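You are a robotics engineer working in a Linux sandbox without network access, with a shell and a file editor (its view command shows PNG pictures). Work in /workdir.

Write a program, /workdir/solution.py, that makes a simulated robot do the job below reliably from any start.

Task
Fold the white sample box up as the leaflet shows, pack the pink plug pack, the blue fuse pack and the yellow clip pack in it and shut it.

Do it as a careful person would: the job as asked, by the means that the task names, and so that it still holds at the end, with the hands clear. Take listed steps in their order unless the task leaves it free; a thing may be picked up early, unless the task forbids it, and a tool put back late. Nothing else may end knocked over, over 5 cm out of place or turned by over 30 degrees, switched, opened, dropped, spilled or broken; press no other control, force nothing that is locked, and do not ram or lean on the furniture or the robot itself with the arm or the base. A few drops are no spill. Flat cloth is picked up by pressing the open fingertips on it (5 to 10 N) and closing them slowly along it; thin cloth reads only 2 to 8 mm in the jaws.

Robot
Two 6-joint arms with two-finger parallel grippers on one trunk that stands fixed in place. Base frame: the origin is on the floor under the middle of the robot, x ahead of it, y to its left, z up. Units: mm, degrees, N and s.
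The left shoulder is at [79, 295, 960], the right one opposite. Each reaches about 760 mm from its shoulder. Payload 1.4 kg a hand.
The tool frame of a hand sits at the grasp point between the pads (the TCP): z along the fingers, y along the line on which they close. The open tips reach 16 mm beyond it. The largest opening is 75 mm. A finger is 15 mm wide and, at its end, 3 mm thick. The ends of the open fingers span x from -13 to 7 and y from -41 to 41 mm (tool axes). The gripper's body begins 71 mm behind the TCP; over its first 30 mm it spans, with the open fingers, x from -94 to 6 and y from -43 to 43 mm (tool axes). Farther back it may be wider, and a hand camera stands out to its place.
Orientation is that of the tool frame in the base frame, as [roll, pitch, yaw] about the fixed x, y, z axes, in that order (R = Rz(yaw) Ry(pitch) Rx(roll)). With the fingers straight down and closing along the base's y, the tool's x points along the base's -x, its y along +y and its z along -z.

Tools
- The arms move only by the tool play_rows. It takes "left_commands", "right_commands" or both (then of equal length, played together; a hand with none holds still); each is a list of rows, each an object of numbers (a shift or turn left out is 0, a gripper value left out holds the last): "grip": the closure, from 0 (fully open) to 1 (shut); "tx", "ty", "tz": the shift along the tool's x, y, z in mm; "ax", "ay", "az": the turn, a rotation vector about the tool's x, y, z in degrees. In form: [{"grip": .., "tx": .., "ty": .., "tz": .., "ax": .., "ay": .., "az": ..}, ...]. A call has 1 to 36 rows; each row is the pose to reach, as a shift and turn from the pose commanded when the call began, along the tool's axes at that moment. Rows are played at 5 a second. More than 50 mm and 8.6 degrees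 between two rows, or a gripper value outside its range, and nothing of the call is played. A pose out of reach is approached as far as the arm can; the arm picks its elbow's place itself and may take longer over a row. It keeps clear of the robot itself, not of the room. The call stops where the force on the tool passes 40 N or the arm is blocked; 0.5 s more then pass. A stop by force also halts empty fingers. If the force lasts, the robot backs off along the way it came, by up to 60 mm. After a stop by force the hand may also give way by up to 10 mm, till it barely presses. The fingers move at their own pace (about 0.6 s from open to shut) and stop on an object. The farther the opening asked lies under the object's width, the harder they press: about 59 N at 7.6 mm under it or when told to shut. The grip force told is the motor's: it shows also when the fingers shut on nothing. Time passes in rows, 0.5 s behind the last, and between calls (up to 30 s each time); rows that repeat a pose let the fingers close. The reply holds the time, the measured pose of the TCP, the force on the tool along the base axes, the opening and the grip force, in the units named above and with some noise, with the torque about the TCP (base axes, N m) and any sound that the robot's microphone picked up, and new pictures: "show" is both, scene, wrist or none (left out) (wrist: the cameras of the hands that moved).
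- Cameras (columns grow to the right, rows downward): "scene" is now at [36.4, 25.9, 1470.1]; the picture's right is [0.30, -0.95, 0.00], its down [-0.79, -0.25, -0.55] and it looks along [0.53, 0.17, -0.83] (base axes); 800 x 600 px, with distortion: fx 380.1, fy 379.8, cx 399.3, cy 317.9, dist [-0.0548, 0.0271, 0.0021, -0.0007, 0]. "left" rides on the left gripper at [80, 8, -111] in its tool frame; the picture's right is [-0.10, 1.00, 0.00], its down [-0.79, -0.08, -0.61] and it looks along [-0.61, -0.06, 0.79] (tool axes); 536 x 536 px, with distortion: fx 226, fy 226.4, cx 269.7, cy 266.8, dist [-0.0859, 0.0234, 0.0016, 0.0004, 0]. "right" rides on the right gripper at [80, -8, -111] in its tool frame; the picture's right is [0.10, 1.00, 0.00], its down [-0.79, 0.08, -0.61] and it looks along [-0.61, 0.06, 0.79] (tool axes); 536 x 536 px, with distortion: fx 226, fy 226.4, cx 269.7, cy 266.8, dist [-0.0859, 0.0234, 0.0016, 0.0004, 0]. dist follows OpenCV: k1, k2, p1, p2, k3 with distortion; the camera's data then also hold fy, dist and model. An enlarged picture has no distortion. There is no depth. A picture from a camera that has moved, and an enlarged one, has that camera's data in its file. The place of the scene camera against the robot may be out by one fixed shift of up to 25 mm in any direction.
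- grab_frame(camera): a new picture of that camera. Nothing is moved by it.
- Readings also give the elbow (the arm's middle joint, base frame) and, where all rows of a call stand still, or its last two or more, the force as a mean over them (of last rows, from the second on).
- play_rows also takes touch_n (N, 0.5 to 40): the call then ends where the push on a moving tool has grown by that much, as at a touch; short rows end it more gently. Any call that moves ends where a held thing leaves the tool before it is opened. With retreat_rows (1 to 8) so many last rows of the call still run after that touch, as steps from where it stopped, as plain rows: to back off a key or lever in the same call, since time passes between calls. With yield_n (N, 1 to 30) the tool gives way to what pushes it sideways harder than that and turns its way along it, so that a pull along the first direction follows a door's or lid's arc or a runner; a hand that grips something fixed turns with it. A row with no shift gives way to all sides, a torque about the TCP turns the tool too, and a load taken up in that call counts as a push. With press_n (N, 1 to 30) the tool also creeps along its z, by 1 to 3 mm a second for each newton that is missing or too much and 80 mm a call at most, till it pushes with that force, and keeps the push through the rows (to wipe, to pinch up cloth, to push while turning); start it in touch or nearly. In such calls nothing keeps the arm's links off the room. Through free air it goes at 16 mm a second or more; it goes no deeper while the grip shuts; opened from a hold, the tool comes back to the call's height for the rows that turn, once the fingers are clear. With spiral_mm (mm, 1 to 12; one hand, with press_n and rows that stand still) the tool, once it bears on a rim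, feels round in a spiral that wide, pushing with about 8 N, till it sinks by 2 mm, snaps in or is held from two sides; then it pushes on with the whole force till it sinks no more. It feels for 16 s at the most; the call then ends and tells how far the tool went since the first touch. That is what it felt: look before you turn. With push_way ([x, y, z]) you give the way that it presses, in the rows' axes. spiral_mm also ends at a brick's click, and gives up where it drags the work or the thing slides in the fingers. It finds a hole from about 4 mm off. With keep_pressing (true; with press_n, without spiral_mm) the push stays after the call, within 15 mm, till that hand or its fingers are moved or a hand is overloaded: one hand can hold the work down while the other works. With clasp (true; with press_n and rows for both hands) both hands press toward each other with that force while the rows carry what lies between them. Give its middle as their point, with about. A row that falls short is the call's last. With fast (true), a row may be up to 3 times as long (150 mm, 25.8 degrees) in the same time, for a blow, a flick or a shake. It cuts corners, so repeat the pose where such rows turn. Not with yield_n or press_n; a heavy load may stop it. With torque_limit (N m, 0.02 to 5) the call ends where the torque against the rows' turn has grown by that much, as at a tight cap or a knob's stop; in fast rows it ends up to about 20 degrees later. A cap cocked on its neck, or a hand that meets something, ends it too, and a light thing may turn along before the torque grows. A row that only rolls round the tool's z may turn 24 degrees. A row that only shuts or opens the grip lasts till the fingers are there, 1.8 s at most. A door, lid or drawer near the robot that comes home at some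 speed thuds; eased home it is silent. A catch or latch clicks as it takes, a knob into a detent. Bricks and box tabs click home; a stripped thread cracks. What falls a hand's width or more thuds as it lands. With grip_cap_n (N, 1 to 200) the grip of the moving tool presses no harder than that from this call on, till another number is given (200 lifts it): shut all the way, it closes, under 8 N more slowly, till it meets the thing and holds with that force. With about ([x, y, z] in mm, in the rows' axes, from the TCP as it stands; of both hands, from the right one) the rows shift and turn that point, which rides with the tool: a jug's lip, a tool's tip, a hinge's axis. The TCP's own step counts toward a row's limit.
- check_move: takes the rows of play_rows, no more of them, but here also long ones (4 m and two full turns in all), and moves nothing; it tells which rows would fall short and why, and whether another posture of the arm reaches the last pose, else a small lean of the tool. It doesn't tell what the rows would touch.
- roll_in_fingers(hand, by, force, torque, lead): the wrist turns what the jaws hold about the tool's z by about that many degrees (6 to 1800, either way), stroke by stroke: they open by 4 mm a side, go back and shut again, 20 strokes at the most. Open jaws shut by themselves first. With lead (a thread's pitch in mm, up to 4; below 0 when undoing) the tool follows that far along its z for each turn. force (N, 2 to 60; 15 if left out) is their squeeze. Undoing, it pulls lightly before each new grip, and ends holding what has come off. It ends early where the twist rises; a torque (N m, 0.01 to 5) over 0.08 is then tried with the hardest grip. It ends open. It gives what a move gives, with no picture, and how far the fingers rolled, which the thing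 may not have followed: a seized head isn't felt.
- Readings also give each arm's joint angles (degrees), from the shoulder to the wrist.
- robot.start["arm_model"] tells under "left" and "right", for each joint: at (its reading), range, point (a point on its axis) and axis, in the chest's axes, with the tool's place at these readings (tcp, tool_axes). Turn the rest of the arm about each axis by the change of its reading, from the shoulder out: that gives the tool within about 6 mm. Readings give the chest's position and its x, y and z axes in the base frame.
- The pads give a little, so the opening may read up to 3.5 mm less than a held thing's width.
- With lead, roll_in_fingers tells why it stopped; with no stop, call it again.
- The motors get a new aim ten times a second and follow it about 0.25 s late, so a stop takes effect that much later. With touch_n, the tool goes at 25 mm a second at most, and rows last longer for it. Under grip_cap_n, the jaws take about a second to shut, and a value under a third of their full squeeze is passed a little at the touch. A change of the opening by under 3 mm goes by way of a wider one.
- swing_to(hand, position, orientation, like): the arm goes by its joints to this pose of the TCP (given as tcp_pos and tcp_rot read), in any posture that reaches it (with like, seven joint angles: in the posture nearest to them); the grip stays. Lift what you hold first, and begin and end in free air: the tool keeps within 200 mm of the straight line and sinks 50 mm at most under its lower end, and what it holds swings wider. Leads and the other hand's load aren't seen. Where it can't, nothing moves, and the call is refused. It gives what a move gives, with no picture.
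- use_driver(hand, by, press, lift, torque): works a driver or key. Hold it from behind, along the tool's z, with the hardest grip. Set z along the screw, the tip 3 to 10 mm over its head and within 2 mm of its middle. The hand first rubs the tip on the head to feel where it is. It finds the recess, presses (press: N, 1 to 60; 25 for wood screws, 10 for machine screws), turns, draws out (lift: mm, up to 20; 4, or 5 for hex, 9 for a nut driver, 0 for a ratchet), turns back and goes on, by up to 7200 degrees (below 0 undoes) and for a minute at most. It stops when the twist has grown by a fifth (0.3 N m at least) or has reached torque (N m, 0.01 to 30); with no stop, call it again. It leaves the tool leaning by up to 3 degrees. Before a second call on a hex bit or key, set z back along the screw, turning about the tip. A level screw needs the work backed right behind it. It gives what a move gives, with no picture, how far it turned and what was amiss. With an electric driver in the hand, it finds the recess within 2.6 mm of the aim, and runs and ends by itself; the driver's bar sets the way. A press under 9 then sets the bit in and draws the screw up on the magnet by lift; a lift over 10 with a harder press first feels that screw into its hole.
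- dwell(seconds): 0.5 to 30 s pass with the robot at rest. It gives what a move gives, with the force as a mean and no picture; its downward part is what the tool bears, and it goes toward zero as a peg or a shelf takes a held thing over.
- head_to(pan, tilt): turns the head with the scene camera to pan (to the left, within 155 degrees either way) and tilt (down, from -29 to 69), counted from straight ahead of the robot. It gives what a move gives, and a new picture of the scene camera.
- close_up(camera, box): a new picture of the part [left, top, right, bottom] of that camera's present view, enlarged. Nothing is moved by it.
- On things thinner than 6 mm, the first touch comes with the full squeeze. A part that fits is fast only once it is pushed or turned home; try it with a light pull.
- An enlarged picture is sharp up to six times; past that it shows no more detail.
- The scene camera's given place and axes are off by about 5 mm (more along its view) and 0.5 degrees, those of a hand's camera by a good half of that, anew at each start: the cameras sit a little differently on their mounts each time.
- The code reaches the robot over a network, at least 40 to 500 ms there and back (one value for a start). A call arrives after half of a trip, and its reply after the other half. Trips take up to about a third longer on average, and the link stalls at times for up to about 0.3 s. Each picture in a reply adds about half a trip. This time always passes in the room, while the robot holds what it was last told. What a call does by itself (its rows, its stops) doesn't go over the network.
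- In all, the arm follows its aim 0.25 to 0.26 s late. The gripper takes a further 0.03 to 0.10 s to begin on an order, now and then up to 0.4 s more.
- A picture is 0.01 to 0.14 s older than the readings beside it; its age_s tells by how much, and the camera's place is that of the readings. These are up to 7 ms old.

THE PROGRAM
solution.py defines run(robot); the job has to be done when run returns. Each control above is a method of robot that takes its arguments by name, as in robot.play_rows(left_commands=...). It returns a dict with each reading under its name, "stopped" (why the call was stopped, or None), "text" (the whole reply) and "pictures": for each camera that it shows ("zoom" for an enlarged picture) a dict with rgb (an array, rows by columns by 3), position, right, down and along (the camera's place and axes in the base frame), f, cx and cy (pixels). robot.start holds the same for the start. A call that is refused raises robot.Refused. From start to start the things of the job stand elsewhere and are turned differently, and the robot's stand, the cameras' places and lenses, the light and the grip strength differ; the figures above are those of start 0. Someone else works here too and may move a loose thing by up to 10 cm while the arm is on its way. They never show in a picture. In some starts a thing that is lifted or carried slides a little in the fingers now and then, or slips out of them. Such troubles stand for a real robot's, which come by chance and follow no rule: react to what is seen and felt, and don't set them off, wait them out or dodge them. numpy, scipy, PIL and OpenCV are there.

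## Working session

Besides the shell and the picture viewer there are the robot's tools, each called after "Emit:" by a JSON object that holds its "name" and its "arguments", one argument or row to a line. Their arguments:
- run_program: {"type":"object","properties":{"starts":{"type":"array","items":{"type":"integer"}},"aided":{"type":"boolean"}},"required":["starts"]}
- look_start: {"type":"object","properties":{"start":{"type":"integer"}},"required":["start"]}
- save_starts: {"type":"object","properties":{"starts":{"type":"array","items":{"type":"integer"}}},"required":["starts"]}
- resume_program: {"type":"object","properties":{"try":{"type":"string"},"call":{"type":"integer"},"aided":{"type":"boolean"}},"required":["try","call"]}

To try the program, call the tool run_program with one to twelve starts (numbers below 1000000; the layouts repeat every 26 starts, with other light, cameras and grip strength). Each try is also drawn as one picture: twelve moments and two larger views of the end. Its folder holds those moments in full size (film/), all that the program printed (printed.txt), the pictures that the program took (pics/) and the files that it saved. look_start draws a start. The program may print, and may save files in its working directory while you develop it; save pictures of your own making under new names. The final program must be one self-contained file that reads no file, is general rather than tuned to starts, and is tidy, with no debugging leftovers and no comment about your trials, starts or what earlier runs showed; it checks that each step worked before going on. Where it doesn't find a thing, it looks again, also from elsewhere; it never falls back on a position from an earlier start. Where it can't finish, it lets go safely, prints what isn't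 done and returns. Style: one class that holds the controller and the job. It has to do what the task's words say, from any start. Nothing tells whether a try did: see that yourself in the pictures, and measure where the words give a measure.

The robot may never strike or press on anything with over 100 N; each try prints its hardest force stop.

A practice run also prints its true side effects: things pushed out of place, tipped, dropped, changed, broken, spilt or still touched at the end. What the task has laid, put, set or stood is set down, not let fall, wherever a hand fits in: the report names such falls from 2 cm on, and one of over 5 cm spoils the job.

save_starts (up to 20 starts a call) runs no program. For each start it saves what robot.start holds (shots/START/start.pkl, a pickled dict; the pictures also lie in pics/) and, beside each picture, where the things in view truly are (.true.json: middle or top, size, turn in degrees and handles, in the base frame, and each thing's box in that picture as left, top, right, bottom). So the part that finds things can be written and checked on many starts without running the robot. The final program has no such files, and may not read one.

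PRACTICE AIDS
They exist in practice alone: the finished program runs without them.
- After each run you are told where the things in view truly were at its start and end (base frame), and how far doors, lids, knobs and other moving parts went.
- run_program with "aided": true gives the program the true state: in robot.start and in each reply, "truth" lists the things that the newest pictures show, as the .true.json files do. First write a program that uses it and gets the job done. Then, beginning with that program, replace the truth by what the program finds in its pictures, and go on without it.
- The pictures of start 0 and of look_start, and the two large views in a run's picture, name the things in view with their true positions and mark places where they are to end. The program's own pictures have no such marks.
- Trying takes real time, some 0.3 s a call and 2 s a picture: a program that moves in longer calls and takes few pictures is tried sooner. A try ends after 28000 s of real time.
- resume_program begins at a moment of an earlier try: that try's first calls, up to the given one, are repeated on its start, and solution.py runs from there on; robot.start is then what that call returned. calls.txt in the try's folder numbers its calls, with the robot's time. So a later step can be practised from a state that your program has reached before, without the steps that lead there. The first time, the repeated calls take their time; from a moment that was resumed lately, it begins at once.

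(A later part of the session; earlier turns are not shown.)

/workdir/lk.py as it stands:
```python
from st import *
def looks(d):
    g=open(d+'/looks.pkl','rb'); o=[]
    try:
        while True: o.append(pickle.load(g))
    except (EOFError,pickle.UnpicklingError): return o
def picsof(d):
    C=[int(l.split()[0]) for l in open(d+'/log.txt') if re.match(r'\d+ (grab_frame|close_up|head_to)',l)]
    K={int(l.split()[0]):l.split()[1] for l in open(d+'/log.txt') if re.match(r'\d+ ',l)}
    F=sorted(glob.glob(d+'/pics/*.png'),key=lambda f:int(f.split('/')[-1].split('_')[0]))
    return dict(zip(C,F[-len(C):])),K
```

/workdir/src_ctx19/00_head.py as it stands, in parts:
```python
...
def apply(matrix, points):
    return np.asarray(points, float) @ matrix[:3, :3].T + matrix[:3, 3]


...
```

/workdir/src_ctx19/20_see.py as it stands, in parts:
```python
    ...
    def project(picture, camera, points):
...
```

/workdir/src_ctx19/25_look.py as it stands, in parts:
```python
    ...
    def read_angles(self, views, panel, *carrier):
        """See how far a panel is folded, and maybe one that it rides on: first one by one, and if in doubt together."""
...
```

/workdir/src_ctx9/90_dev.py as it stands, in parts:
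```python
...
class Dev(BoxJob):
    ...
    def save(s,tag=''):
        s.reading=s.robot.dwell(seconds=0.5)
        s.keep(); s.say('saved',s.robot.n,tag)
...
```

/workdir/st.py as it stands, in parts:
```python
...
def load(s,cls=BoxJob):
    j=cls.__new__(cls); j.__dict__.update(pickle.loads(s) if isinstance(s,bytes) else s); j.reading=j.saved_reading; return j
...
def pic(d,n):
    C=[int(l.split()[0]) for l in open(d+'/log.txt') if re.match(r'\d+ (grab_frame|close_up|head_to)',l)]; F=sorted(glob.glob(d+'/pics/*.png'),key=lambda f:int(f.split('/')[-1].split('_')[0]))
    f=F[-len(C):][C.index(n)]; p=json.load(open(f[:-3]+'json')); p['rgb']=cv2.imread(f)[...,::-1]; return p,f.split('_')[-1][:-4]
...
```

View /tmp/m.png

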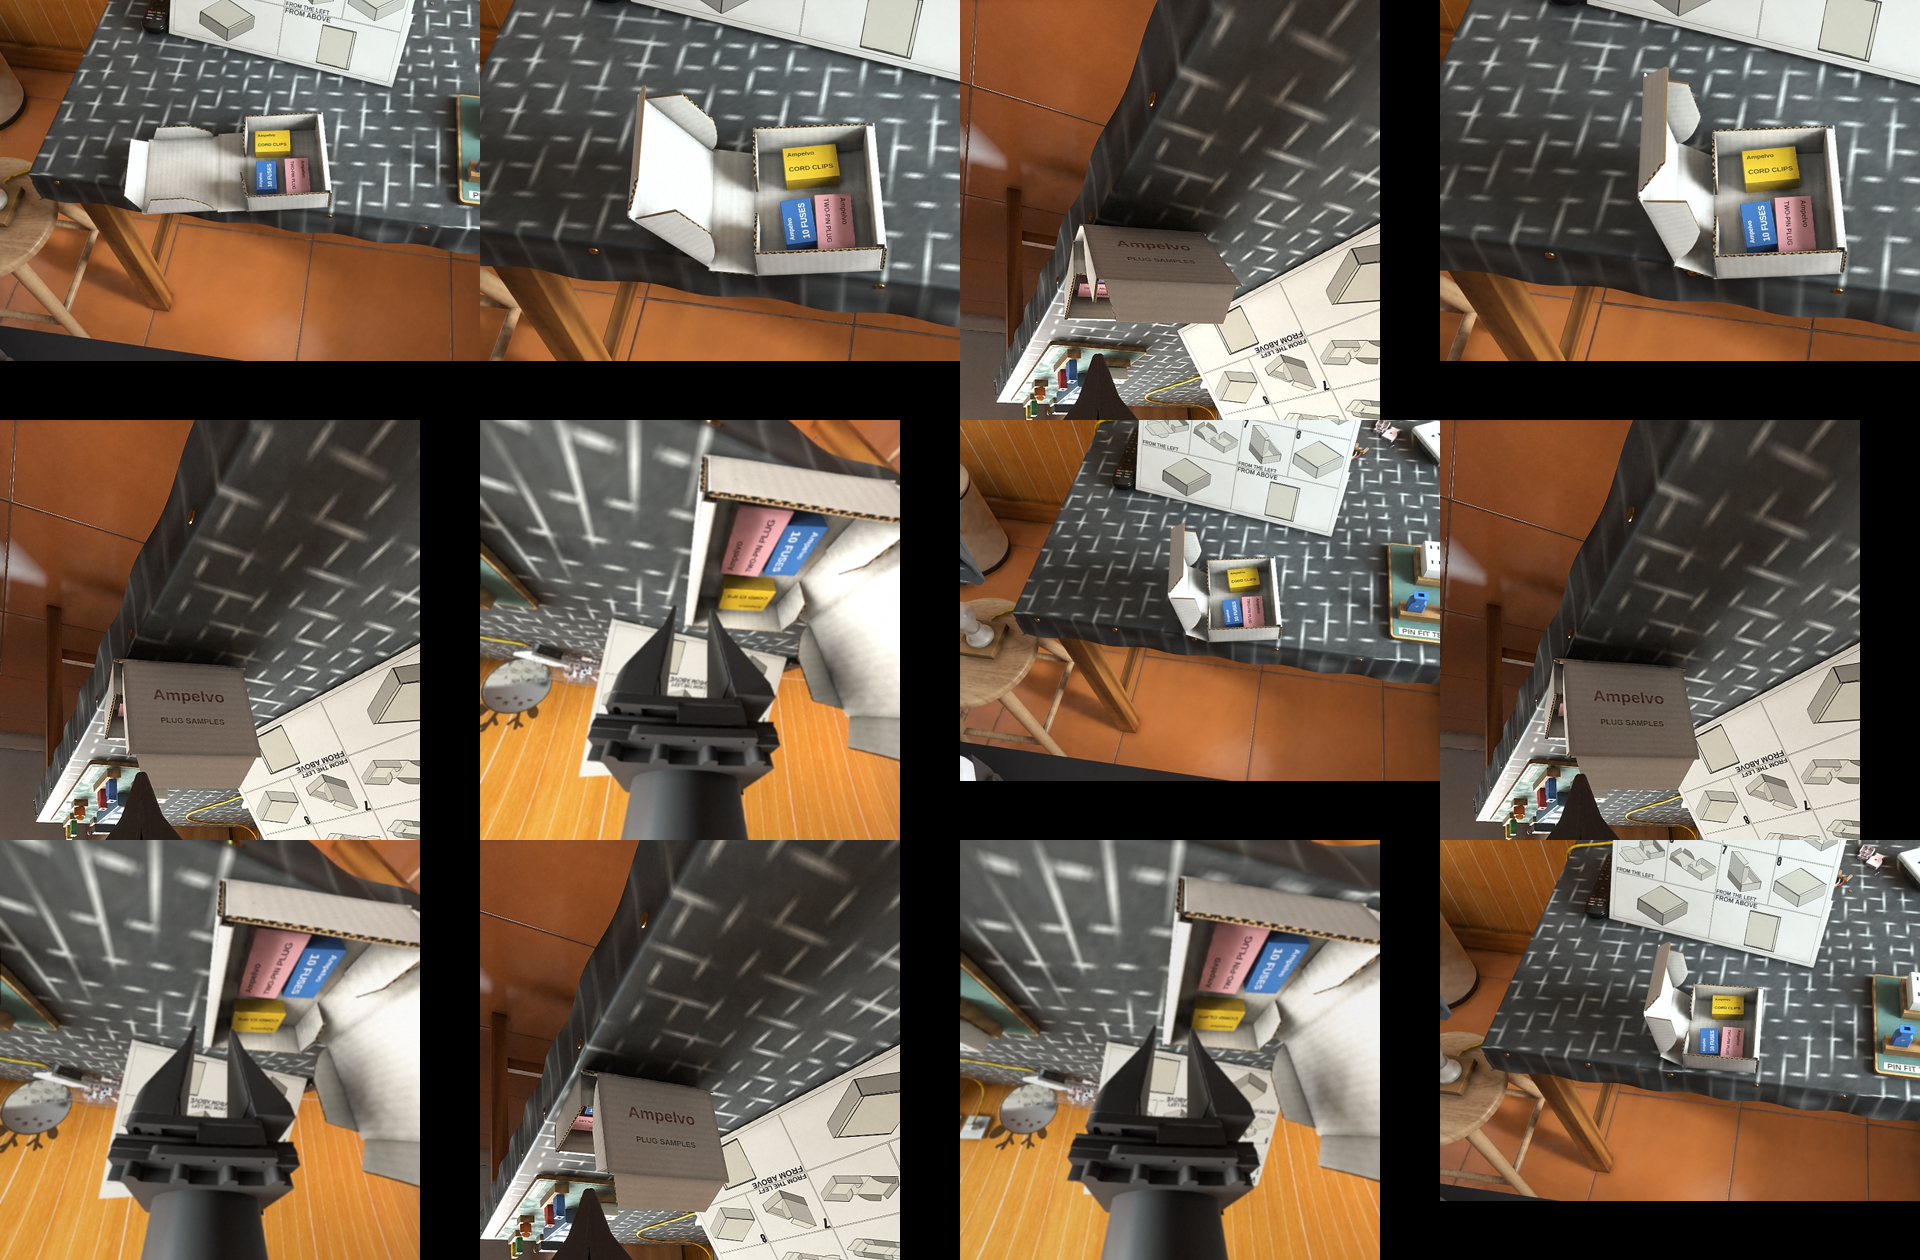

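```bash
cd /workdir; cat > /tmp/e.py <<'E'
import pickle,glob,re,sys
from lk import *
for d in sorted(glob.glob('runs/07[5-9]_start*')+glob.glob('runs/08[12]_start*')):
    try: L=list(looks(d))
    except Exception as e: continue
    ears=[]; out=[]
    prev=None
    for l in L:
        g=l['got']
        if l['panels'] and 'back ear' in l['panels'][0]: ears.append('%s%.0f'%(l['panels'][0][0],g[l['panels'][0]]))
        if l['panels'] and l['panels'][0]=='lid':
            if not out: out.append('ears n%.0f f%.0f ->'%(prev['near back ear'],prev['far back ear']))
            out.append('%.0f/%.0f'%(g['back'],g['lid']))
        prev=g
    print(d[5:],' '.join(ears),'|',' '.join(out))
E
PYTHONPATH=$PYTHONPATH:. python3 /tmp/e.py
```

```text
075_start26 f90 n92 | ears n92 f90 -> 46/0
075_start27 f94 n94 | ears n92 f94 -> 43/0 89/94
075_start28 f90 n92 | ears n92 f90 -> 42/2 95/99 94/100
075_start29 f90 n91 | ears n91 f90 -> 42/0 95/88
075_start30 f95 n92 | 
075_start31 f97 n93 | ears n91 f97 -> 46/0
075_start32 f92 n92 | ears n92 f92 -> 46/0
075_start33 f90 n92 | ears n92 f90 -> 40/1 88/107
075_start34 f94 n92 | ears n88 f92 -> 46/0
075_start35 f94 n90 | 
075_start37 f96 n92 | ears n92 f96 -> 43/1 89/91
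075_start38 f92 n95 | ears n93 f92 -> 43/-1 87/93
076_start52 f90 n94 | ears n94 f90 -> 42/0 87/98
076_start53 f95 n95 | ears n95 f95 -> 42/-1 88/93
076_start54 f91 n89 | ears n89 f91 -> 42/-1 87/93
076_start55 f95 n92 | ears n92 f95 -> 43/1 87/79 88/89
076_start56 f96 n93 | ears n93 f96 -> 42/1 89/98
076_start57 f92 n93 | ears n93 f92 -> 42/0 87/91
076_start58 f92 n92 | 
076_start59 f90 n94 | ears n94 f90 -> 44/1 89/92
076_start60 f91 n95 | 
076_start61 f94 n93 | ears n95 f94 -> 41/0 89/94
076_start62 f93 n94 | ears n94 f93 -> 42/-2 87/95
076_start64 f94 n94 | ears n94 f94 -> 43/0 86/78 87/77 88/78 89/92
077_start30 f96 n93 | ears n93 f96 -> 42/1 86/81 87/97
077_start60 f93 n94 | ears n94 f93 -> 43/0 87/79 87/91
077_start78 f91 n92 | ears n94 f91 -> 44/-1 90/95
077_start79 f93 n96 | ears n96 f93 -> 43/0 88/92
077_start80 f95 n93 | ears n93 f95 -> 42/0 88/93
077_start81 f92 n90 | ears n90 f92 -> 44/0 89/94
077_start83 f96 n93 | 
077_start84 f92 n88 | ears n90 f94 -> 42/0 89/96
077_start85 f92 n93 | ears n91 f92 -> 46/-1 90/88
077_start87 f94 n92 | ears n94 f94 -> 42/0 89/98
077_start89 f98 n94 | ears n92 f98 -> 43/0 89/94
077_start90 f94 n94 | ears n92 f94 -> 42/0 88/94
078_start104 f88 n92 | ears n94 f88 -> 44/0 87/95
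078_start105 f93 n95 | ears n95 f93 -> 42/0 88/98
078_start106 f93 n93 | ears n93 f93 -> 43/-2 88/94
078_start107 f94 n92 | ears n90 f94 -> 43/0 52/41 51/52 52/51 52/51 54/85 90/87
078_start108 f97 n91 | ears n91 f97 -> 43/0 87/93
078_start110 f90 n94 | ears n94 f90 -> 42/1 87/98
078_start111 f91 n92 | ears n92 f89 -> 42/0 87/96
078_start112 f94 n94 | ears n94 f94 -> 43/0 88/94
078_start113 f92 n92 | ears n94 f92 -> 43/0 47/48 90/95
078_start114 f94 n92 | ears n92 f94 -> 43/0 88/96
078_start115 f96 n90 | ears n90 f96 -> 41/1 87/93
078_start83 f98 n93 | 
079_start107 f92 n92 | ears n92 f92 -> 41/2 89/93
079_start109 f97 n94 | ears n94 f97 -> 43/0 86/93
079_start116 f95 n95 | ears n95 f95 -> 41/5 88/98
079_start130 f92 n92 | ears n92 f92 -> 42/1 87/98
079_start131 f92 n96 | ears n96 f92 -> 42/-1 88/93
079_start132 f92 n92 | ears n92 f92 -> 43/0 88/90
079_start133 f90 n89 | ears n89 f90 -> 42/-1 89/97
079_start134 f94 n93 | ears n93 f94 -> 43/-1 88/79 89/90
079_start136 f92 n91 | ears n93 f94 -> 42/2 89/92
079_start139 f93 n94 | ears n90 f93 -> 43/1 87/77 87/78 87/91
079_start141 f94 n93 | ears n93 f94 -> 42/0 90/90
079_start83 f98 n94 | ears n84 f96 -> 45/2 88/92
081_start156 f92 n94 | ears n94 f92 -> 42/0 89/90
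081_start165 f44 f94 n95 | ears n97 f94 -> 42/0 88/86 88/87 87/88 88/87 88/87 88/87
081_start25 f97 n94 | ears n94 f97 -> 42/-1 87/91
081_start39 f93 n91 | ears n91 f93 -> 42/0 88/91
081_start40 f92 n93 | ears n93 f92 -> 42/-1 87/92
081_start41 f96 n90 | ears n92 f90 -> 42/0 88/91
081_start42 f91 n92 | ears n94 f91 -> 42/0 87/93
081_start43 f94 n92 | ears n92 f94 -> 43/0 90/90
081_start47 f90 n92 | ears n92 f90 -> 44/1 88/86 90/84 90/84 89/85 90/84 88/86
081_start48 f92 n92 | ears n92 f92 -> 42/0 87/97
081_start49 f93 n93 | 
081_start50 f40 f91 n94 | ears n92 f91 -> 43/0 89/92
082_start209 f92 n94 | ears n94 f92 -> 42/1 88/93
082_start210 f92 n92 | ears n92 f92 -> 42/1 88/94
082_start211 f94 n92 | ears n92 f94 -> 42/0 88/94
082_start212 f96 n93 | ears n93 f96 -> 43/1 87/93
082_start213 f98 n93 | ears n93 f98 -> 42/-2 89/93
082_start217 f90 n91 | ears n93 f92 -> 13/47 36/47 36/47 44/40 40/43 40/44 40/44 44/40
082_start219 f97 n93 | ears n93 f97 -> 42/0 88/89
082_start67 f50 f86 n25 n96 | ears n96 f86 -> 42/0 88/94
082_start73 f94 n90 | ears n90 f94 -> 41/0 90/98
082_start74 f91 n93 | ears n93 f91 -> 43/0 91/98
082_start75 f92 n92 | ears n92 f92 -> 42/0 88/92
082_start76 f2 f95 n92 | ears n94 f95 -> 46/0
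```

```bash
cd /workdir; cat src/60_packs.py; awk '$2>=430 && $2<=516' runs/082_start217/log.txt | grep '^#' | cut -c1-150 | head -70; ls runs/082_start217/pics | grep png | awk -F_ '$1>470 && $1<575' | tr '\n' ' '
```

```text
    # ---------------------------------------------------------------- the packs

    def patches(self, picture, mixes):
        """The outlines of the patches of a colour in a picture, drawn more and less strictly."""
        strength = (cv2.GaussianBlur(self.balanced(picture), (0, 0), 1.0) @ np.transpose(mixes)).min(2)
        for least in (0.07, 0.11, 0.18, 0.28):
            mask = cv2.morphologyEx((strength > least).astype(np.uint8), cv2.MORPH_CLOSE, np.ones((3, 3)))
            mask = cv2.morphologyEx(mask, cv2.MORPH_OPEN, np.ones((5, 5)))
            labels = cv2.connectedComponents(mask)[1]
            mask *= np.isin(labels, labels[strength > 0.22])
            yield from (cv2.convexHull(o)[:, 0] for o in cv2.findContours(mask, cv2.RETR_EXTERNAL, cv2.CHAIN_APPROX_SIMPLE)[0])

    def fit_pack(self, view, outline, size):
        """By how much a pack of some size misses an outline at best, and its place then.

        The pack's lower part may lie in deep shade, and it may reach on behind a wall of the box.
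        """
        def at_height(pixels, z):
            rays = np.c_[pixels - (picture["cx"], picture["cy"]), np.full(len(pixels), picture["f"])] @ camera[:3, :3].T
            return camera[:3, 3] + rays * (z - camera[2, 3]) / rays[:, 2:]

        picture, camera = view
        ways = turn("z", np.arange(0, 360, 10))[:, :2, 0].T
        middle = at_height((outline.min(0) + outline.max(0))[None] / 2, size[2] / 2)[0]
        height = size[2] / 2 + CARD * (outside(PANELS["floor"][3], apply(inv(self.box), middle)) < 0)
        scale = (middle - camera[:3, 3]) @ camera[:3, 2] / picture["f"]
        if not 600 < cv2.contourArea(outline) * scale * abs(scale) < 5000:
            return np.inf, None
        beyond = at_height(outline[(outline @ ways).argmax(0)] + 3 * ways.T / scale, height + size[2] / 2)
        eye, *beyond = apply(inv(self.box), [camera[:3, 3], *beyond])
        walled = self.shade(eye, beyond, {n: self.panel_pose(n) for n in PANELS}, 1.0) != BACKGROUND
        if walled.mean() > 0.8:
            return np.inf, None

        def misfit(guess):
            x, y, yaw, hidden = guess
            corners = np.maximum(CORNERS * size / 2, (-99, -99, min(abs(hidden), size[2]) - size[2] / 2))
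            pixels = self.project(picture, camera, corners @ turn("z", yaw).T + (x, y, height))
            excess = ((pixels @ ways).max(0) - (outline @ ways).max(0)) * scale
            return np.r_[np.where(walled & (excess > 0), 0.05, 1) * excess, 0.3 * hidden]

        fit = min((least_squares(misfit, [*middle[:2], yaw, 2], max_nfev=25) for yaw in (10, 70, 130)), key=lambda f: f.cost)
        return np.sqrt((fit.fun ** 2).mean()) + walled.mean(), pose([*fit.x[:2], height], turn("z", fit.x[2]))

    def spot_pack(self, view, name, within=np.inf, most_miss=2.4):
        """Find a pack in a view, lying flat or on edge within some way of its last place; False if it isn't there."""
        (length, width, depth), mixes = PACKS[name]
        last, fits = self.packs.get(name, [pose()])[0], []
        for outline in self.patches(view[0], mixes):
            for doubt, size in ((0, (length, width, depth)), (0.7, (length, depth, width))):
                miss, place = self.fit_pack(view, outline, np.array(size))
                doubt += miss < np.inf and 0.02 * max(-place[1, 3] - CROWDED_BEYOND - 15, 0)
                doubt += miss < np.inf and name in self.packs and 0.02 * max(outside(self.ground, place[:3, 3]) - 40, 0)
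                if miss + doubt < most_miss and norm((place - last)[:2, 3]) < within:
                    around = pose(rotation=turn("z", 180 * (place[:3, 0] @ last[:3, 0] < 0)))
                    fits.append((miss + doubt, place @ around, np.array(size)))
        if fits:
            self.packs[name] = min(fits, key=lambda f: f[0])[1:]
        return bool(fits)

    def find_packs(self, names):
        """Look for some packs where they were last or before the box, then all around it, then from elsewhere."""
        around = [(x, y, 0) for x in (-230, 230) for y in (-450, 260)]
        likely = np.vstack([apply(self.packs[n][0], CORNERS * (50, 50, 10)) if n in self.packs else
                            [(x, y, 0) for x in (-200, 200) for y in (-380, -120)] for n in names])
        for most_miss in (2.4, 4.5):
            for points, camera in ((likely, "scene"), (around, "scene"), (likely, "left"), (around, "left")):
                if names:
                    view = self.enlarge(points, camera)
                    names = [n for n in names if not self.spot_pack(view, n, most_miss=most_miss)]
            names = [n for n in names if n not in self.set_down]
        if names:
            raise Stuck("the %s was not found" % names[0])

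    def unstowed(self):
        return [name for name, (place, size) in self.packs.items()
                if outside(STOWAGE, apply(inv(self.box) @ place, CORNERS * size / 2)).max() > 0]

    def grasp_room(self, hand, name, tools, width):
        """How much room a hand has around a pack, at some poses and over them."""
        bulk = self.bulk(hand, tools, width + 12)
        others = (self.pack_gap(bulk[0], PACKS.keys() - {name}) - bulk[1]).min(-1)
        _, y, z = np.moveaxis(apply(self.box, bulk[0]), -1, 0)
        crowd = np.max([y + CROWDED_BEYOND, z - CROWD_HEIGHT, 48 - norm(bulk[0][..., :2] - tools[:, None, :2, 3], axis=-1)], 0)
        return np.min([self.hand_room(hand, tools, width), self.hand_room(hand, pose([0, 0, 55]) @ tools, width),
                       (crowd - bulk[1]).min(-1) + 4, 2 * others + 4, 7 * others + 4,
                       2 * self.card_gap(bulk, self.raised())], 0)

    def plan_carry(self, name, goal):
        """The best way to bring a pack to a goal, either way round: its merit, the pack, hand, grasp, width and goal."""
        start, size = inv(self.box) @ self.packs[name][0], self.packs[name][1]
        spin, lean, tilt = (a.ravel() for a in np.meshgrid((0, 180, 90, 270), range(-24, 43, 6), (0, -7, 7)))
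        rotations, widths = turn("z", spin) @ turn("x", tilt) @ turn("y", -lean) @ DOWN, np.where(spin % 180, size[0], size[1])
        lowest = (rotations[:, 2] @ [(7, -6), (0, 0), (7, 7)]).min(1)
        grasps = placed(np.outer(4 - size[2] / 2 - lowest + 0.4 * abs(tilt), (0, 0, 1)), rotations, (-2, 0, TIP - 7))
        costs = 0.08 * abs(lean) + 0.5 * abs(tilt) + 0.3 * (widths - size[1])
        plans, goals = [], goal @ pose(rotation=turn("z", (0, 180)))
        for hand in HANDS:
            picks = self.grasp_room(hand, name, start @ grasps, size[1])
            picks[spin % 180 > 0] = self.grasp_room(hand, name, start @ grasps[spin % 180 > 0], size[0])
            for k in np.argsort(costs - np.minimum(picks, 14)):
                if not plans or min(picks[k], 14) - costs[k] > plans[-1][0]:
                    merits = np.minimum(self.grasp_room(hand, name, goals @ grasps[k], widths[k]), min(picks[k], 14)) - costs[k]
                    if not plans or merits.max() > plans[-1][0]:
                        plans.append((merits.max(), name, hand, grasps[k], widths[k], goals[merits.argmax()]))
        return plans[-1]

    def berth(self, name, mirror):
        x, y, yaw, _ = BERTHS[name]
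        return pose([x * mirror[0], STOWAGE_MIDDLE + y * mirror[1], CARD + self.packs[name][1][2] / 2], turn("z", yaw))

    def stowing_trouble(self, mirror):
        """How hard it would be to bring the packs to their berths, mirrored so."""
        packs, trouble = dict(self.packs), 0
        for name in PACKS:
            merit, *_, goal = self.plan_carry(name, self.berth(name, mirror))
            self.packs[name], trouble = (self.box @ goal, packs[name][1]), trouble + np.exp(-merit / 6)
        self.packs = packs
        return trouble

    def free_spots(self, name):
        """A few places before the box where a pack could be laid."""
        spots = np.array([(x, y, self.packs[name][1][2] / 2) for y in range(-125, -231, -35) for x in (0, -70, 70, 140)])
        free = (outside(self.ground, apply(self.box, spots)) < -15) & (self.pack_gap(spots, PACKS.keys() - {name}) > 42)
        return [pose(spot, turn("z", yaw)) for spot in spots[free][:7] for yaw in range(0, 180, 30)]

    def plan_stow(self, name, mirror):
        """The way to carry a pack to its berth or, if no hand can, to lay it or one beside it on a free spot."""
        packs, berth = dict(self.packs), self.berth(name, mirror)
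        plans = [self.plan_carry(name, berth)]
        beside = [n for n in self.unstowed() if 0 < norm((packs[n][0] - packs[name][0])[:2, 3]) < 75]
        for moved in [name, *beside] if plans[0][0] < -7 else ():
            for spot in self.free_spots(moved):
                merit, *plan = self.plan_carry(moved, spot)
                self.packs[moved] = self.box @ spot, packs[moved][1]
                plans.append((min(merit, self.plan_carry(name, berth)[0]) - 3, *plan))
                self.packs[moved] = packs[moved]
        return max(plans, key=lambda p: p[0])[1:]

    def take_pack(self, name, hand, grasp, width):
        """Look at a pack from close by, and grip it; a slanted view tells little of how far off the pack is."""
        def tool(back):
            return inv(self.box) @ self.packs[name][0] @ grasp @ pose([0, 0, -back])

        expected, size = self.packs[name]
        self.travel(hand, tool(55), FULL_OPENING, 4)
        view = self.hand_view(hand)
        if not (self.spot_pack(view, name, 20) or self.setbacks) or any(size != self.packs[name][1]):
            raise Astray("the %s is not where it was" % name)
        seen = self.packs[name][0]
        sight = unit((seen - view[1])[:3, 3]) * (1, 1, 0)
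        self.packs[name] = pose(sight * (sight @ (expected - seen)[:3, 3])) @ seen, size
        tips = apply(tool(0), [(0, side * (width / 2 + 9), TIP) for side in (-1, 1)])
        cramped = outside(PANELS["floor"][3], tips).min() < 0 or self.pack_gap(tips, PACKS.keys() - {name}).min() < 8
        self.push(hand, [tool(55), tool(24)], 15.0, min(width + (11 if cramped else 18), FULL_OPENING))
        self.settle(hand, 1.5)
        self.set_down.discard(name)
        self.push(hand, [tool(0)], 8.0)
        self.push(hand, [], opening=0, rest=5, grip_cap_n=25)
        if not -6 < self.reading[hand + "_gripper_width"] - width < 4:
            raise Astray("the %s was missed" % name)

    @staticmethod
    def lifted(places):
        """Places of a pack as it is carried: low over the table, and just over the box's walls."""
        heights = np.interp(outside(PANELS["floor"][3], places[..., :3, 3]), (55, 85), (56, 28))
        return pose(np.multiply.outer(heights, (0, 0, 1))) @ places

    def convey(self, hand, grasp, start, goal):
        """Carry a pack from one place to above another, turning it the way that the wrist allows."""
        shares, yaw = np.linspace(0, 1, 13), to_step(inv(start) @ goal)[5]
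        middles = start[:3, 3] + np.outer(shares, (goal - start)[:3, 3])
        ways = [self.lifted(pose(middles, turn("z", shares * a) @ start[:3, :3])) @ grasp
                for a in (yaw, yaw - np.copysign(360, yaw))]
        self.push(hand, max(ways, key=lambda w: self.reach_room(hand, w).min()), 20.0)

    def put_down(self, hand, grasp, width, goal):
        """Lower a pack till it bears, and let go of it."""
        for place in (self.lifted(goal), pose([0, 0, 24]) @ goal):
            self.push(hand, [place @ grasp], 12.0)
            self.settle(hand, 2)
        self.push(hand, [pose([0, 0, -4]) @ goal @ grasp], 7.0)
        if self.reading[hand + "_gripper_width"] < width - 8:
            raise Astray("a pack has slipped out of the hand")
        tool = inv(self.box) @ self.where(hand)
        self.push(hand, [tool], rest=1)
        self.push(hand, [tool] * 4 + [pose([0, 0, 55]) @ tool], 14.0, min(width + 7, FULL_OPENING))

    def carry(self, name, hand, grasp, width, goal):
        """Bring a pack to a goal; if the box isn't where it was by then, bring it back.

        A pack hangs the lower, the higher the fingers came to rest on it.
        """
        self.take_pack(name, hand, grasp, width)
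        start = inv(self.box) @ self.packs[name][0]
        grasp = pose([0, 0, max(self.tip(hand)[2] - apply(start @ grasp, (0, 0, TIP))[2], 0)]) @ grasp
        try:
            self.convey(hand, grasp, start, goal)
            if not self.setbacks and self.fit_box(self.hand_view(hand), 6, spans=(4, 3, 2, 1.5))[1] < 0.35:
                self.convey(hand, grasp, goal, start)
                goal = start
            self.put_down(hand, grasp, width, goal)
        except (Astray, self.robot.Refused):
            if self.reading[hand + "_gripper_width"] > self.opening[hand] + 8:
                self.move(hand, [pose([0, 0, 4 - self.tip(hand)[2]]) @ inv(self.box) @ self.where(hand)], 8.0)
            raise
        self.packs[name] = self.box @ goal, self.packs[name][1]
        self.set_down.add(name)

    def stow(self, name, mirror):
        def done():
            self.make_room("lid")
            self.find_packs([n for n in PACKS if n == name or n in self.unstowed()])
            off = abs(inv(self.box) @ self.packs[name][0] - self.berth(name, mirror))[:2, 3] - self.setbacks
            return name in self.set_down and name not in self.unstowed() and all(off < BERTHS[name][3])

        self.repeat(lambda: self.carry(*self.plan_stow(name, mirror)), [], done, 8, None)
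        if name in self.unstowed():
            raise Stuck("the %s could not be packed" % name)

    def pack_box(self):
        """Stow the packs in turn, and then see that none has been pushed aside by a later one."""
        self.make_room("lid")
        self.find_packs(list(PACKS))
        mirror = min(product((1, -1), repeat=2), key=self.stowing_trouble)
        for name in [*PACKS, *PACKS]:
            self.stow(name, mirror)

# 430   pack pink 20 False
# 430   ASTRAY Astray the pink plug pack is not where it was
# 432 LOOK t1259/1680/254 0.69  [-87.7 -25.1 -14.5]  
# 433   pack pink  (array([ -42.9, -158.2,  121. ]), array([62, 36, 19]))
# 433   pack blue  (array([  18.6, -228. ,   84.9]), array([50, 30, 18]))
# 433   pack yell  (array([  93.6, -176.4,   82.7]), array([55, 40, 19]))
# 434     r [ -39.  -159.8   60.9] F [-0. -0.  0.] w75  
# 435   pack pink 20 False
# 436     r [ -42.2 -160.8   26.9] F [ 0. -0. -1.] w54  
# 437     r [ -43.2 -160.6    2.6] F [-1. -1.  0.] w54  
# 438     r [ -44.4 -161.4    0.3] F [-1. -0.  0.] w35  
# 439     r [ -73.6 -124.9   49. ] F [3. 1. 0.] w35  
# 440     r [ -73.6 -124.9   48.8] F [ 2.  0. -0.] w35  
# 441     r [ -72.  -124.7   51.5] F [ 1.  2. -0.] w35  
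# 442     r [ -70.3 -123.6   29.7] F [3. 1. 0.] w35  
# 443     r [ -73.5 -126.8   25.4] F [1. 1. 0.] w35  
# 444     r [ -73.2 -125.9   26.7] F [-1. -0.  0.] w35  
# 445     r [ -72.  -124.9    0.6] F [-1. -1.  3.] w35  
# 446     r [ -72.1 -125.3    0.8] F [-1.  0.  1.] w35  
# 447     r [ -74.1 -126.8   54.9] F [-1. -1. -0.] w43  
# 449 LOOK t1312/1773/278 0.69  [-87.7 -25.1 -14.5]  
# 450   pack pink  (array([ -71.3, -122.6,   -0.7]), array([62, 36, 19]))
# 450   pack blue  (array([  18.6, -228. ,   85. ]), array([50, 30, 18]))
# 450   pack yell  (array([  93.7, -176.4,   82.8]), array([55, 40, 19]))
# 451     l [ -66.  -105.3   59.6] F [-2.  2.  1.] w74  
# 452   pack pink 20 False
# 453     l [ -69.9 -113.3   30.2] F [ 1.  1. -0.] w74  
# 454     l [ -70.9 -114.4   27.8] F [-2.  3. -0.] w74  
# 455     l [ -69.6 -116.4   31.2] F [-1.  1.  0.] w74  
# 456     l [ -70.5 -125.7   11.7] F [1. 1. 1.] w74  
# 457     l [ -69.3 -127.8   11.7] F [-0.  1.  0.] w61  
# 458     l [-25.6 -18.4  69.6] F [ 1. -2.  1.] w61  
# 459     l [-25.6 -18.3  69.5] F [ 0. -1. -0.] w61  
# 460     l [-25.4 -18.2  38.7] F [ 0. -1.  1.] w61  
# 461     l [-26.5 -17.9  14.2] F [ 2. -1.  3.] w61  
# 462     l [-26.7 -17.4  14.5] F [0. 0. 1.] w61  
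# 463     l [-26.  -17.2  68.5] F [ 1. -1. -1.] w69  
# 465 LOOK t1342/1818/283 0.67  [-87.7 -25.1 -14.5]  
# 466   pack pink  (array([-26.8, -15.8,   0. ]), array([62, 36, 19]))
# 466   pack blue  (array([  18.7, -228. ,   85.1]), array([50, 30, 18]))
# 466   pack yell  (array([  93.6, -176.4,   82.7]), array([55, 40, 19]))
# 467   pack blue  (array([  18.3, -227.8,   85.2]), array([50, 30, 18]))
# 467   pack yell  (array([  93.5, -176.3,   82.7]), array([55, 40, 19]))
# 468     r [  13.3 -206.1   55.7] F [ 3.  2. -1.] w75  
# 469   pack blue 20 (array([  17.4, -229.5,   84.9]), array([50, 30, 18]))
# 470     r [  16.6 -219.5   30.9] F [-4.  0.  1.] w48  
# 471     r [  18.8 -231.3    8. ] F [2. 1. 0.] w48  
# 472     r [  17.9 -231.9    6.2] F [0. 0. 1.] w30  
# 473     r [-25.8  28.7  67.9] F [1. 1. 0.] w30  
# 474   glance 0.63 [-2.3  2.1  0.6]
# 475     r [-25.5  28.4  67.8] F [-1. -1. -0.] w30  
# 476     r [-25.1  30.9  34.2] F [ 2.  2. -1.] w30  
# 477     r [-25.2  31.1   8.3] F [3. 1. 2.] w30  
# 478     r [-25.3  30.8   8. ] F [ 0. -0.  0.] w30  
# 479     r [-25.7  33.1  61.3] F [-2. -2. -0.] w38  
# 482 LOOK t1378/1873/291 0.62 0.64  [-87.9 -25.  -14.6]  
# 483   pack blue  (array([-22.8,  29.2, 179.3]), array([50, 30, 18]))
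# 483   pack yell  (array([  94.2, -176.3,   83. ]), array([55, 40, 19]))
# 484   pack yell  (array([  94.1, -176.2,   82.8]), array([55, 40, 19]))
# 485     r [  65.6 -180.4   56.6] F [-2.  0.  1.] w75  
# 486     r [  64.6 -176.8   53.9] F [ 2. -0.  0.] w75  
# 487   pack yell 20 (array([  94.3, -177.2,   83. ]), array([55, 40, 19]))
# 488     r [  83.1 -176.7   29.6] F [-2.  0. -1.] w75  
# 489     r [  95.9 -174.8   11.4] F [-2. -0.  0.] w75  
# 490     r [  97.2 -174.6   10.6] F [-1. -0.  0.] w55  
# 491     r [35.9 16.  68.9] F [-4. -4. -1.] w55  
# 492   glance 0.60 [-4.1  2.7 -0.9]
# 493     r [35.9 16.7 69.9] F [-1. -1. -0.] w55  
# 494     r [35.  15.9 37.3] F [0. 0. 0.] w55  
# 495     r [37.  14.9 35.4] F [ 3.  2. -0.] w55  
471_zoom.png 473_left.png 479_zoom.png 480_zoom.png 481_zoom.png 484_right.png 486_zoom.png 487_zoom.png 489_right.png 503_zoom.png 504_zoom.png 507_left.png 520_zoom.png 521_zoom.png 522_zoom.png 524_right.png 529_right.png 536_zoom.png 537_zoom.png 538_zoom.png 539_zoom.png 542_right.png 548_right.png 558_zoom.png 559_zoom.png 560_zoom.png 561_zoom.png 562_zoom.png 563_zoom.png 569_right.png 571_zoom.png 572_zoom.png 
```

```bash
cd /workdir; awk '$2>=495 && $2<=516' runs/082_start217/log.txt | grep '^#' | cut -c1-150; python3 -c "
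from PIL import Image
fs=['520','536','558','571']
ims=[Image.open('runs/082_start217/pics/%s.png'%(f if '_' in f else f+'_zoom')).convert('RGB') for f in fs]
W=Image.new('RGB',(2*700,2*525))
for k,im in enumerate(ims):
    im.thumbnail((700,525)); W.paste(im,((k%2)*700,(k//2)*525))
W.save('/tmp/m.png')
"
```

```text
# 495     r [37.  14.9 35.4] F [ 3.  2. -0.] w55  
# 496     r [36.2 16.  34.2] F [-4. -2. -0.] w55  
# 497     r [37.7 16.4 37.1] F [-2. -1. -0.] w55  
# 498     r [39.3 16.  11.5] F [-3. -2. -0.] w55  
# 499     r [40.8 16.9 12.1] F [ 0. -0. -0.] w55  
# 500     r [37.1 16.8 65.3] F [-2. -3. -1.] w62  
# 503 LOOK t1415/1922/298 0.54 0.57  [-88.  -25.3 -14.7]  
# 504   pack yell  (array([39.2, 17.4, 89.3]), array([55, 40, 19]))
# 505   pack pink  (array([-26.2, -17.5,   0.3]), array([62, 36, 19]))
# 506   pack blue  (array([-22.8,  29.3, 179.3]), array([50, 30, 18]))
# 507   pack yell  (array([39.3, 17.2, 89.2]), array([55, 40, 19]))
# 513   glance 0.47 [ 0.  -1.6 -0.4]
# 516 LOOK t1436/1952/305 0.55 0.56  [-88.  -25.3 -14.7]  
```

View /tmp/m.png

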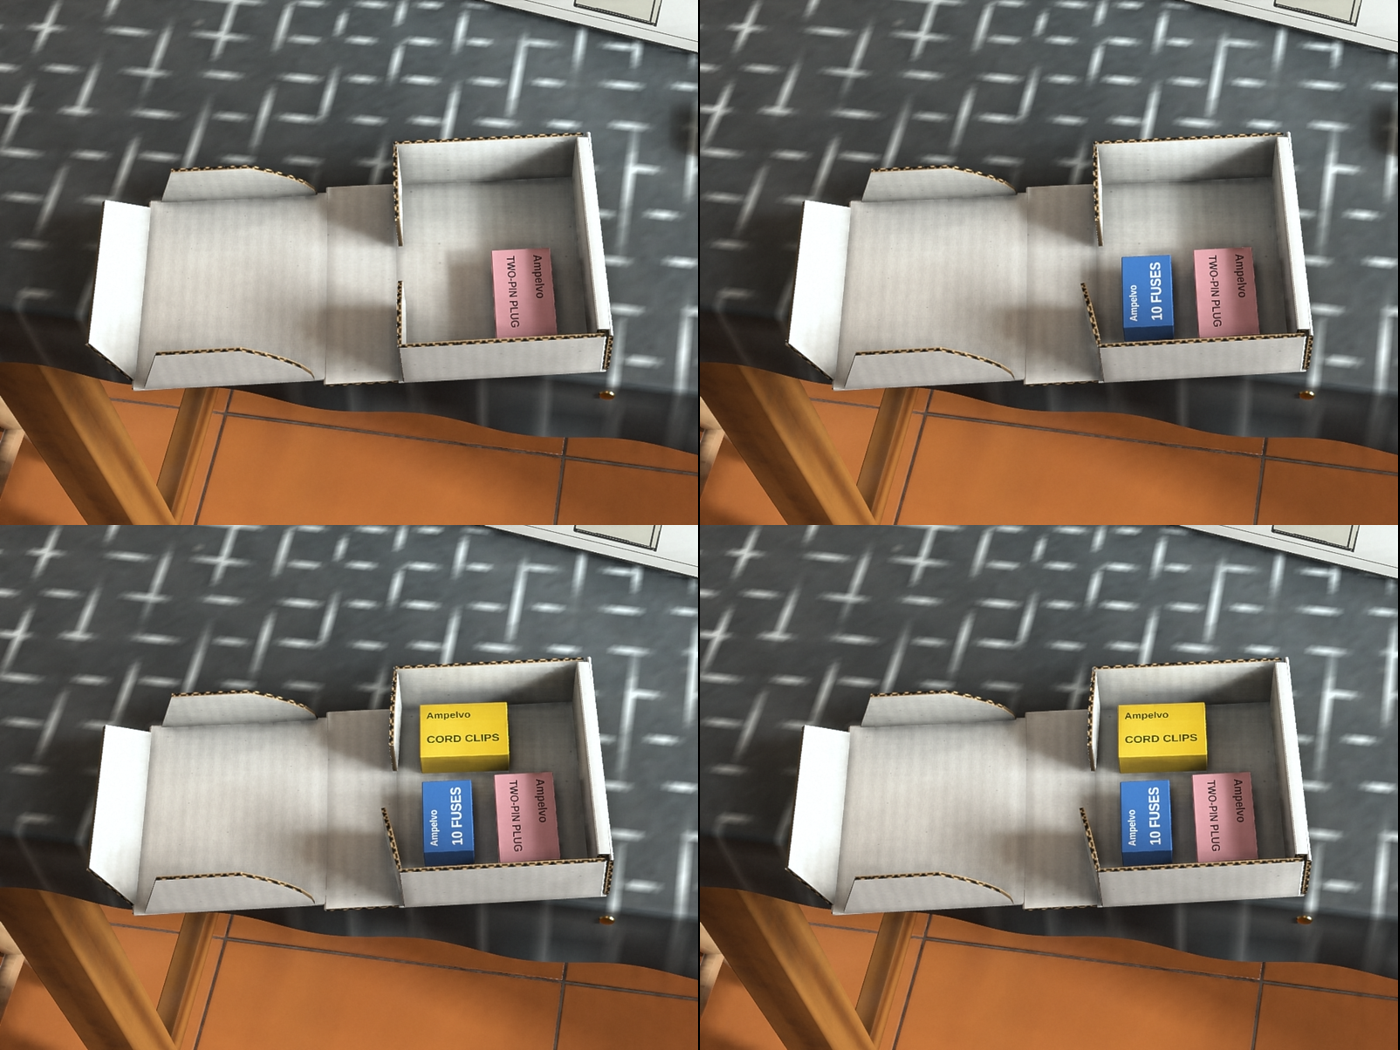

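```bash
cd /workdir; cat lk.py; cat > /tmp/e.py <<'E'
import pickle,glob,re,sys
from lk import *
for d in sorted(glob.glob('runs/08[12]_start*')):
    L=list(looks(d)); P=picsof(d)
    k=next((i for i,l in enumerate(L) if l['panels'] and l['panels'][0]=='lid'),None)
    if k is None: continue
    l=L[k-1]
    print(d,l['n'],l['panels'],[(c,v[0],v[3]) for c,v in l['views']]); break
E
PYTHONPATH=$PYTHONPATH:. python3 /tmp/e.py
```

```text
from st import *
def looks(d):
    g=open(d+'/looks.pkl','rb'); o=[]
    try:
        while True: o.append(pickle.load(g))
    except (EOFError,pickle.UnpicklingError): return o
def picsof(d):
    C=[int(l.split()[0]) for l in open(d+'/log.txt') if re.match(r'\d+ (grab_frame|close_up|head_to)',l)]
    K={int(l.split()[0]):l.split()[1] for l in open(d+'/log.txt') if re.match(r'\d+ ',l)}
    F=sorted(glob.glob(d+'/pics/*.png'),key=lambda f:int(f.split('/')[-1].split('_')[0]))
    return dict(zip(C,F[-len(C):])),K
runs/081_start156 531 () [('scene', 530, 0.49), ('scene', 531, 0.53)]
```

```bash
cd /workdir; cat st.py | head -40; cat ed.py; cat dry2.py | head -60
```

```text
import glob
open('/workdir/core.py','w').write(''.join(open(p).read() for p in sorted(glob.glob('/workdir/src/[0-8]*.py'))))
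from core import *
import pickle,re,json,time,sys
np.set_printoptions(precision=1,suppress=True,linewidth=200)
def short(n): return ''.join(w[0] for w in n.split()).upper() if ' ' in n else n
def states(d):
    g=open(d+'/states.pkl','rb'); o={}
    try:
        while True:
            k,s=pickle.load(g); o[k]=s
    except (EOFError,pickle.UnpicklingError): return o
def load(s,cls=BoxJob):
    j=cls.__new__(cls); j.__dict__.update(pickle.loads(s) if isinstance(s,bytes) else s); j.reading=j.saved_reading; return j
def at(d,n,cls=BoxJob):
    S=states(d); return load(S[max(k for k in S if k<=n)],cls)
def pic(d,n):
    C=[int(l.split()[0]) for l in open(d+'/log.txt') if re.match(r'\d+ (grab_frame|close_up|head_to)',l)]; F=sorted(glob.glob(d+'/pics/*.png'),key=lambda f:int(f.split('/')[-1].split('_')[0]))
    f=F[-len(C):][C.index(n)]; p=json.load(open(f[:-3]+'json')); p['rgb']=cv2.imread(f)[...,::-1]; return p,f.split('_')[-1][:-4]
def draw(j,view,f=None,span=1.5):
    im=np.ascontiguousarray(view[0]['rgb'][...,::-1]); P=j.box_edges(view,span)[0]
    for u in j.project(view[0],view[1],apply(j.box,P.mean(1))): cv2.circle(im,(int(u[0]*16),int(u[1]*16)),20,(0,0,255),-1,cv2.LINE_AA,4)
    if f: cv2.imwrite(f,im)
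    return im
def sub(p,*pairs):
    import glob
    p=glob.glob('/workdir/src/%s*.py'%p)[0] if len(p)==2 else p
    s=open(p).read()
    for a,b in pairs:
        assert s.count(a)==1,(p,a,s.count(a)); s=s.replace(a,b)
    open(p,'w').write(s)
def cut(p,a,b,new):
    import glob
    p=glob.glob('/workdir/src/%s*.py'%p)[0] if len(p)==2 else p
    s=open(p).read(); assert s.count(a)==1,(a,s.count(a)); i=s.index(a); k=s.index(b,i+1) if b else len(s)
    open(p,'w').write(s[:i]+new+s[k:])
# planning dry run from the calibrated state of each layout
import os,sys,pickle,base64,numpy as np,time,glob,io,contextlib,traceback
sys.path.insert(0,'/workdir')
src=open('/workdir/dry.py').read().split('S.DRY=True')[0]; exec(src)
S.DRY=True; S.LIMIT=9999
def first_state(s):
    d=[d for d in sorted(glob.glob(f'/workdir/runs/07[23]_start{s}'))][-1]; g=open(d+'/looks.pkl','rb'); o=None
    while True:
        l=pickle.load(g)
        if l['panels']: break
        o=l
    f=sorted(glob.glob(d+'/pics/*_scene.png'),key=lambda f:int(f.split('/')[-1].split('_')[0]))
    f=[p for p in f if int(p.split('/')[-1].split('_')[0])>0][0]
    return o['state'],cv2.imread(f)[...,::-1]
class Plan(Dev):
    out=[]
    def read_angles(s,views,n,*o):
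        a=s.angle
        if s.did!=n: return
        s.did=None
        if 'side' in n: a[n]=33 if a[n]<20 else 66 if a[n]<50 else 78
        elif ' ear' in n: a[n]=88; a[o[0]]=66
        elif 'wing' in n: a[n]=40 if a[n]<20 else 90
        elif n=='flap': a[n]=58
        elif n=='rim' and a[n]<5: a[n]=12
    did=None
    def pinch(s,p,*a): super().pinch(p,*a); s.did=p
    def sweep_ear(s,p): super().sweep_ear(p); s.did=p
    def roll_front(s): super().roll_front(); s.clicks=2
    def right_side(s,p):
        s.press_ears([p.replace('side','back ear')],8); s.angle[p]=80; s.clear_hands()
    def slide_box(s,shift):
        super().slide_box(shift); s.out.append('SLIDE%s'%to_step(shift)[[0,1,5]].round().astype(int).tolist())
    def make_room(s,*st):
        r=s.step_room(st[0],pose()[None])[0]; s.out.append('%s%.0f'%(short(st[0]),r)); super().make_room(*st)
        if r<=0: s.out.append('>%.0f'%s.step_room(st[0],pose()[None])[0])
    def plan_pinch(s,*a):
        top,way=super().plan_pinch(*a)
        if top<26: s.out.append('(%s top%d %s)'%(short(a[0]),top,way and way[0][0]+str(way[3])))
        return top,way
    def plan_stow(s,name,mirror):
        p=super().plan_stow(name,mirror); s.out.append('%s%.0f%s'%(p[0][0],s.plan_carry(p[0],p[-1])[0],p[1][0])); return p
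    def straddle_way(s,*a):
        w=super().straddle_way(*a); s.out.append('tilt%d'%w[3]); return w
def one(k):
    global STATE
    st,im=first_state(k); STATE=base64.b64encode(st).decode(); os.makedirs(f'/tmp/dry/{k}',exist_ok=True); os.chdir(f'/tmp/dry/{k}'); os.system('rm -f *')
    j=Plan(Mock(),STATE); j.out=[]; j.lens['scene']['rgb']=im; j.survey_table(); t=time.time(); o=io.StringIO()
    for h in HANDS: j.sag[h]*=0
    with contextlib.redirect_stdout(o):
        j.get_ready=lambda:None
        try: j.run()
        except Exception: print(traceback.format_exc()[-500:])
    P=j.table@j.box; out=[a for a,b in zip(j.out,[0]+j.out) if a!=b]
    return '%d: '%k+' '.join(out)+' || end %s edge%+.0f %.0fs sim%.0f '%(to_step(P)[[0,1,5]].round(),P[0,3]-apply(j.table,j.ground)[:,0].min(),time.time()-t,j.robot.r.t)+' / '.join(dict.fromkeys(o.getvalue().replace('The box is folded, packed and shut.','').split('\n')))[:300]
if __name__=='__main__':
    from multiprocessing import Pool
    with Pool(2) as p:
        for r in p.imap(one,[int(a) for a in sys.argv[1:]] or range(13)): print(r,flush=True)
```

```bash
cd /workdir; cat > /tmp/e.py <<'E'
import pickle,glob,re,sys
from lk import *
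tiles=[]
for d in sorted(glob.glob('runs/08[12]_start*')):
    L=list(looks(d))
    k=next((i for i,l in enumerate(L) if l['panels'] and l['panels'][0]=='lid'),None)
    if k is None: continue
    l=L[k-1]; j=load(l['state']); c,(n,cam,shift,score)=l['views'][0]
    p,_=pic(d,n); p={**p,'f':p.get('f',p.get('fx'))}; view=(p,cam); j.box=j.box@shift
    out=[]
    for e in ('near back ear','far back ear'):
        a=j.angle[e]; j.read_angles([view],e); out.append('%s %.0f->%.0f'%(e[0],a,j.angle[e]))
    print(d[5:],score,out)
    u=j.project(p,cam,apply(j.box,[(0,58,30)]))[0].astype(int); im=cv2.copyMakeBorder(np.ascontiguousarray(p['rgb'][...,::-1]),200,200,200,200,0)
    t=im[u[1]+20:u[1]+380,u[0]+110:u[0]+290].copy(); cv2.putText(t,d[14:],(2,16),0,.6,(0,0,255),2); tiles.append(t)
tiles+=[tiles[0]*0]*(-len(tiles)%8)
cv2.imwrite('/tmp/m.png',np.vstack([np.hstack(tiles[i:i+8]) for i in range(0,len(tiles),8)]))
E
PYTHONPATH=$PYTHONPATH:. python3 /tmp/e.py
```

```text
081_start156 0.49 ['n 94->91', 'f 92->92']
081_start165 0.74 ['n 97->95', 'f 94->94']
081_start25 0.75 ['n 94->94', 'f 97->97']
081_start39 0.67 ['n 91->92', 'f 93->92']
081_start40 0.74 ['n 93->92', 'f 92->93']
081_start41 0.67 ['n 92->92', 'f 90->85']
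081_start42 0.82 ['n 94->94', 'f 91->91']
081_start43 0.68 ['n 92->93', 'f 94->93']
081_start47 0.7 ['n 92->92', 'f 90->89']
081_start48 0.67 ['n 92->93', 'f 92->92']
081_start50 0.49 ['n 92->93', 'f 91->92']
082_start209 0.63 ['n 94->92', 'f 92->92']
082_start210 0.71 ['n 92->93', 'f 92->96']
082_start211 0.74 ['n 92->92', 'f 94->94']
082_start212 0.73 ['n 93->92', 'f 96->95']
082_start213 0.7 ['n 93->87', 'f 98->101']
082_start217 0.55 ['n 93->81', 'f 92->87']
082_start219 0.76 ['n 93->93', 'f 97->97']
082_start67 0.73 ['n 96->95', 'f 86->86']
082_start73 0.77 ['n 90->89', 'f 94->93']
082_start74 0.73 ['n 93->93', 'f 91->91']
082_start75 0.61 ['n 92->93', 'f 92->89']
082_start76 0.56 ['n 94->94', 'f 95->96']
```

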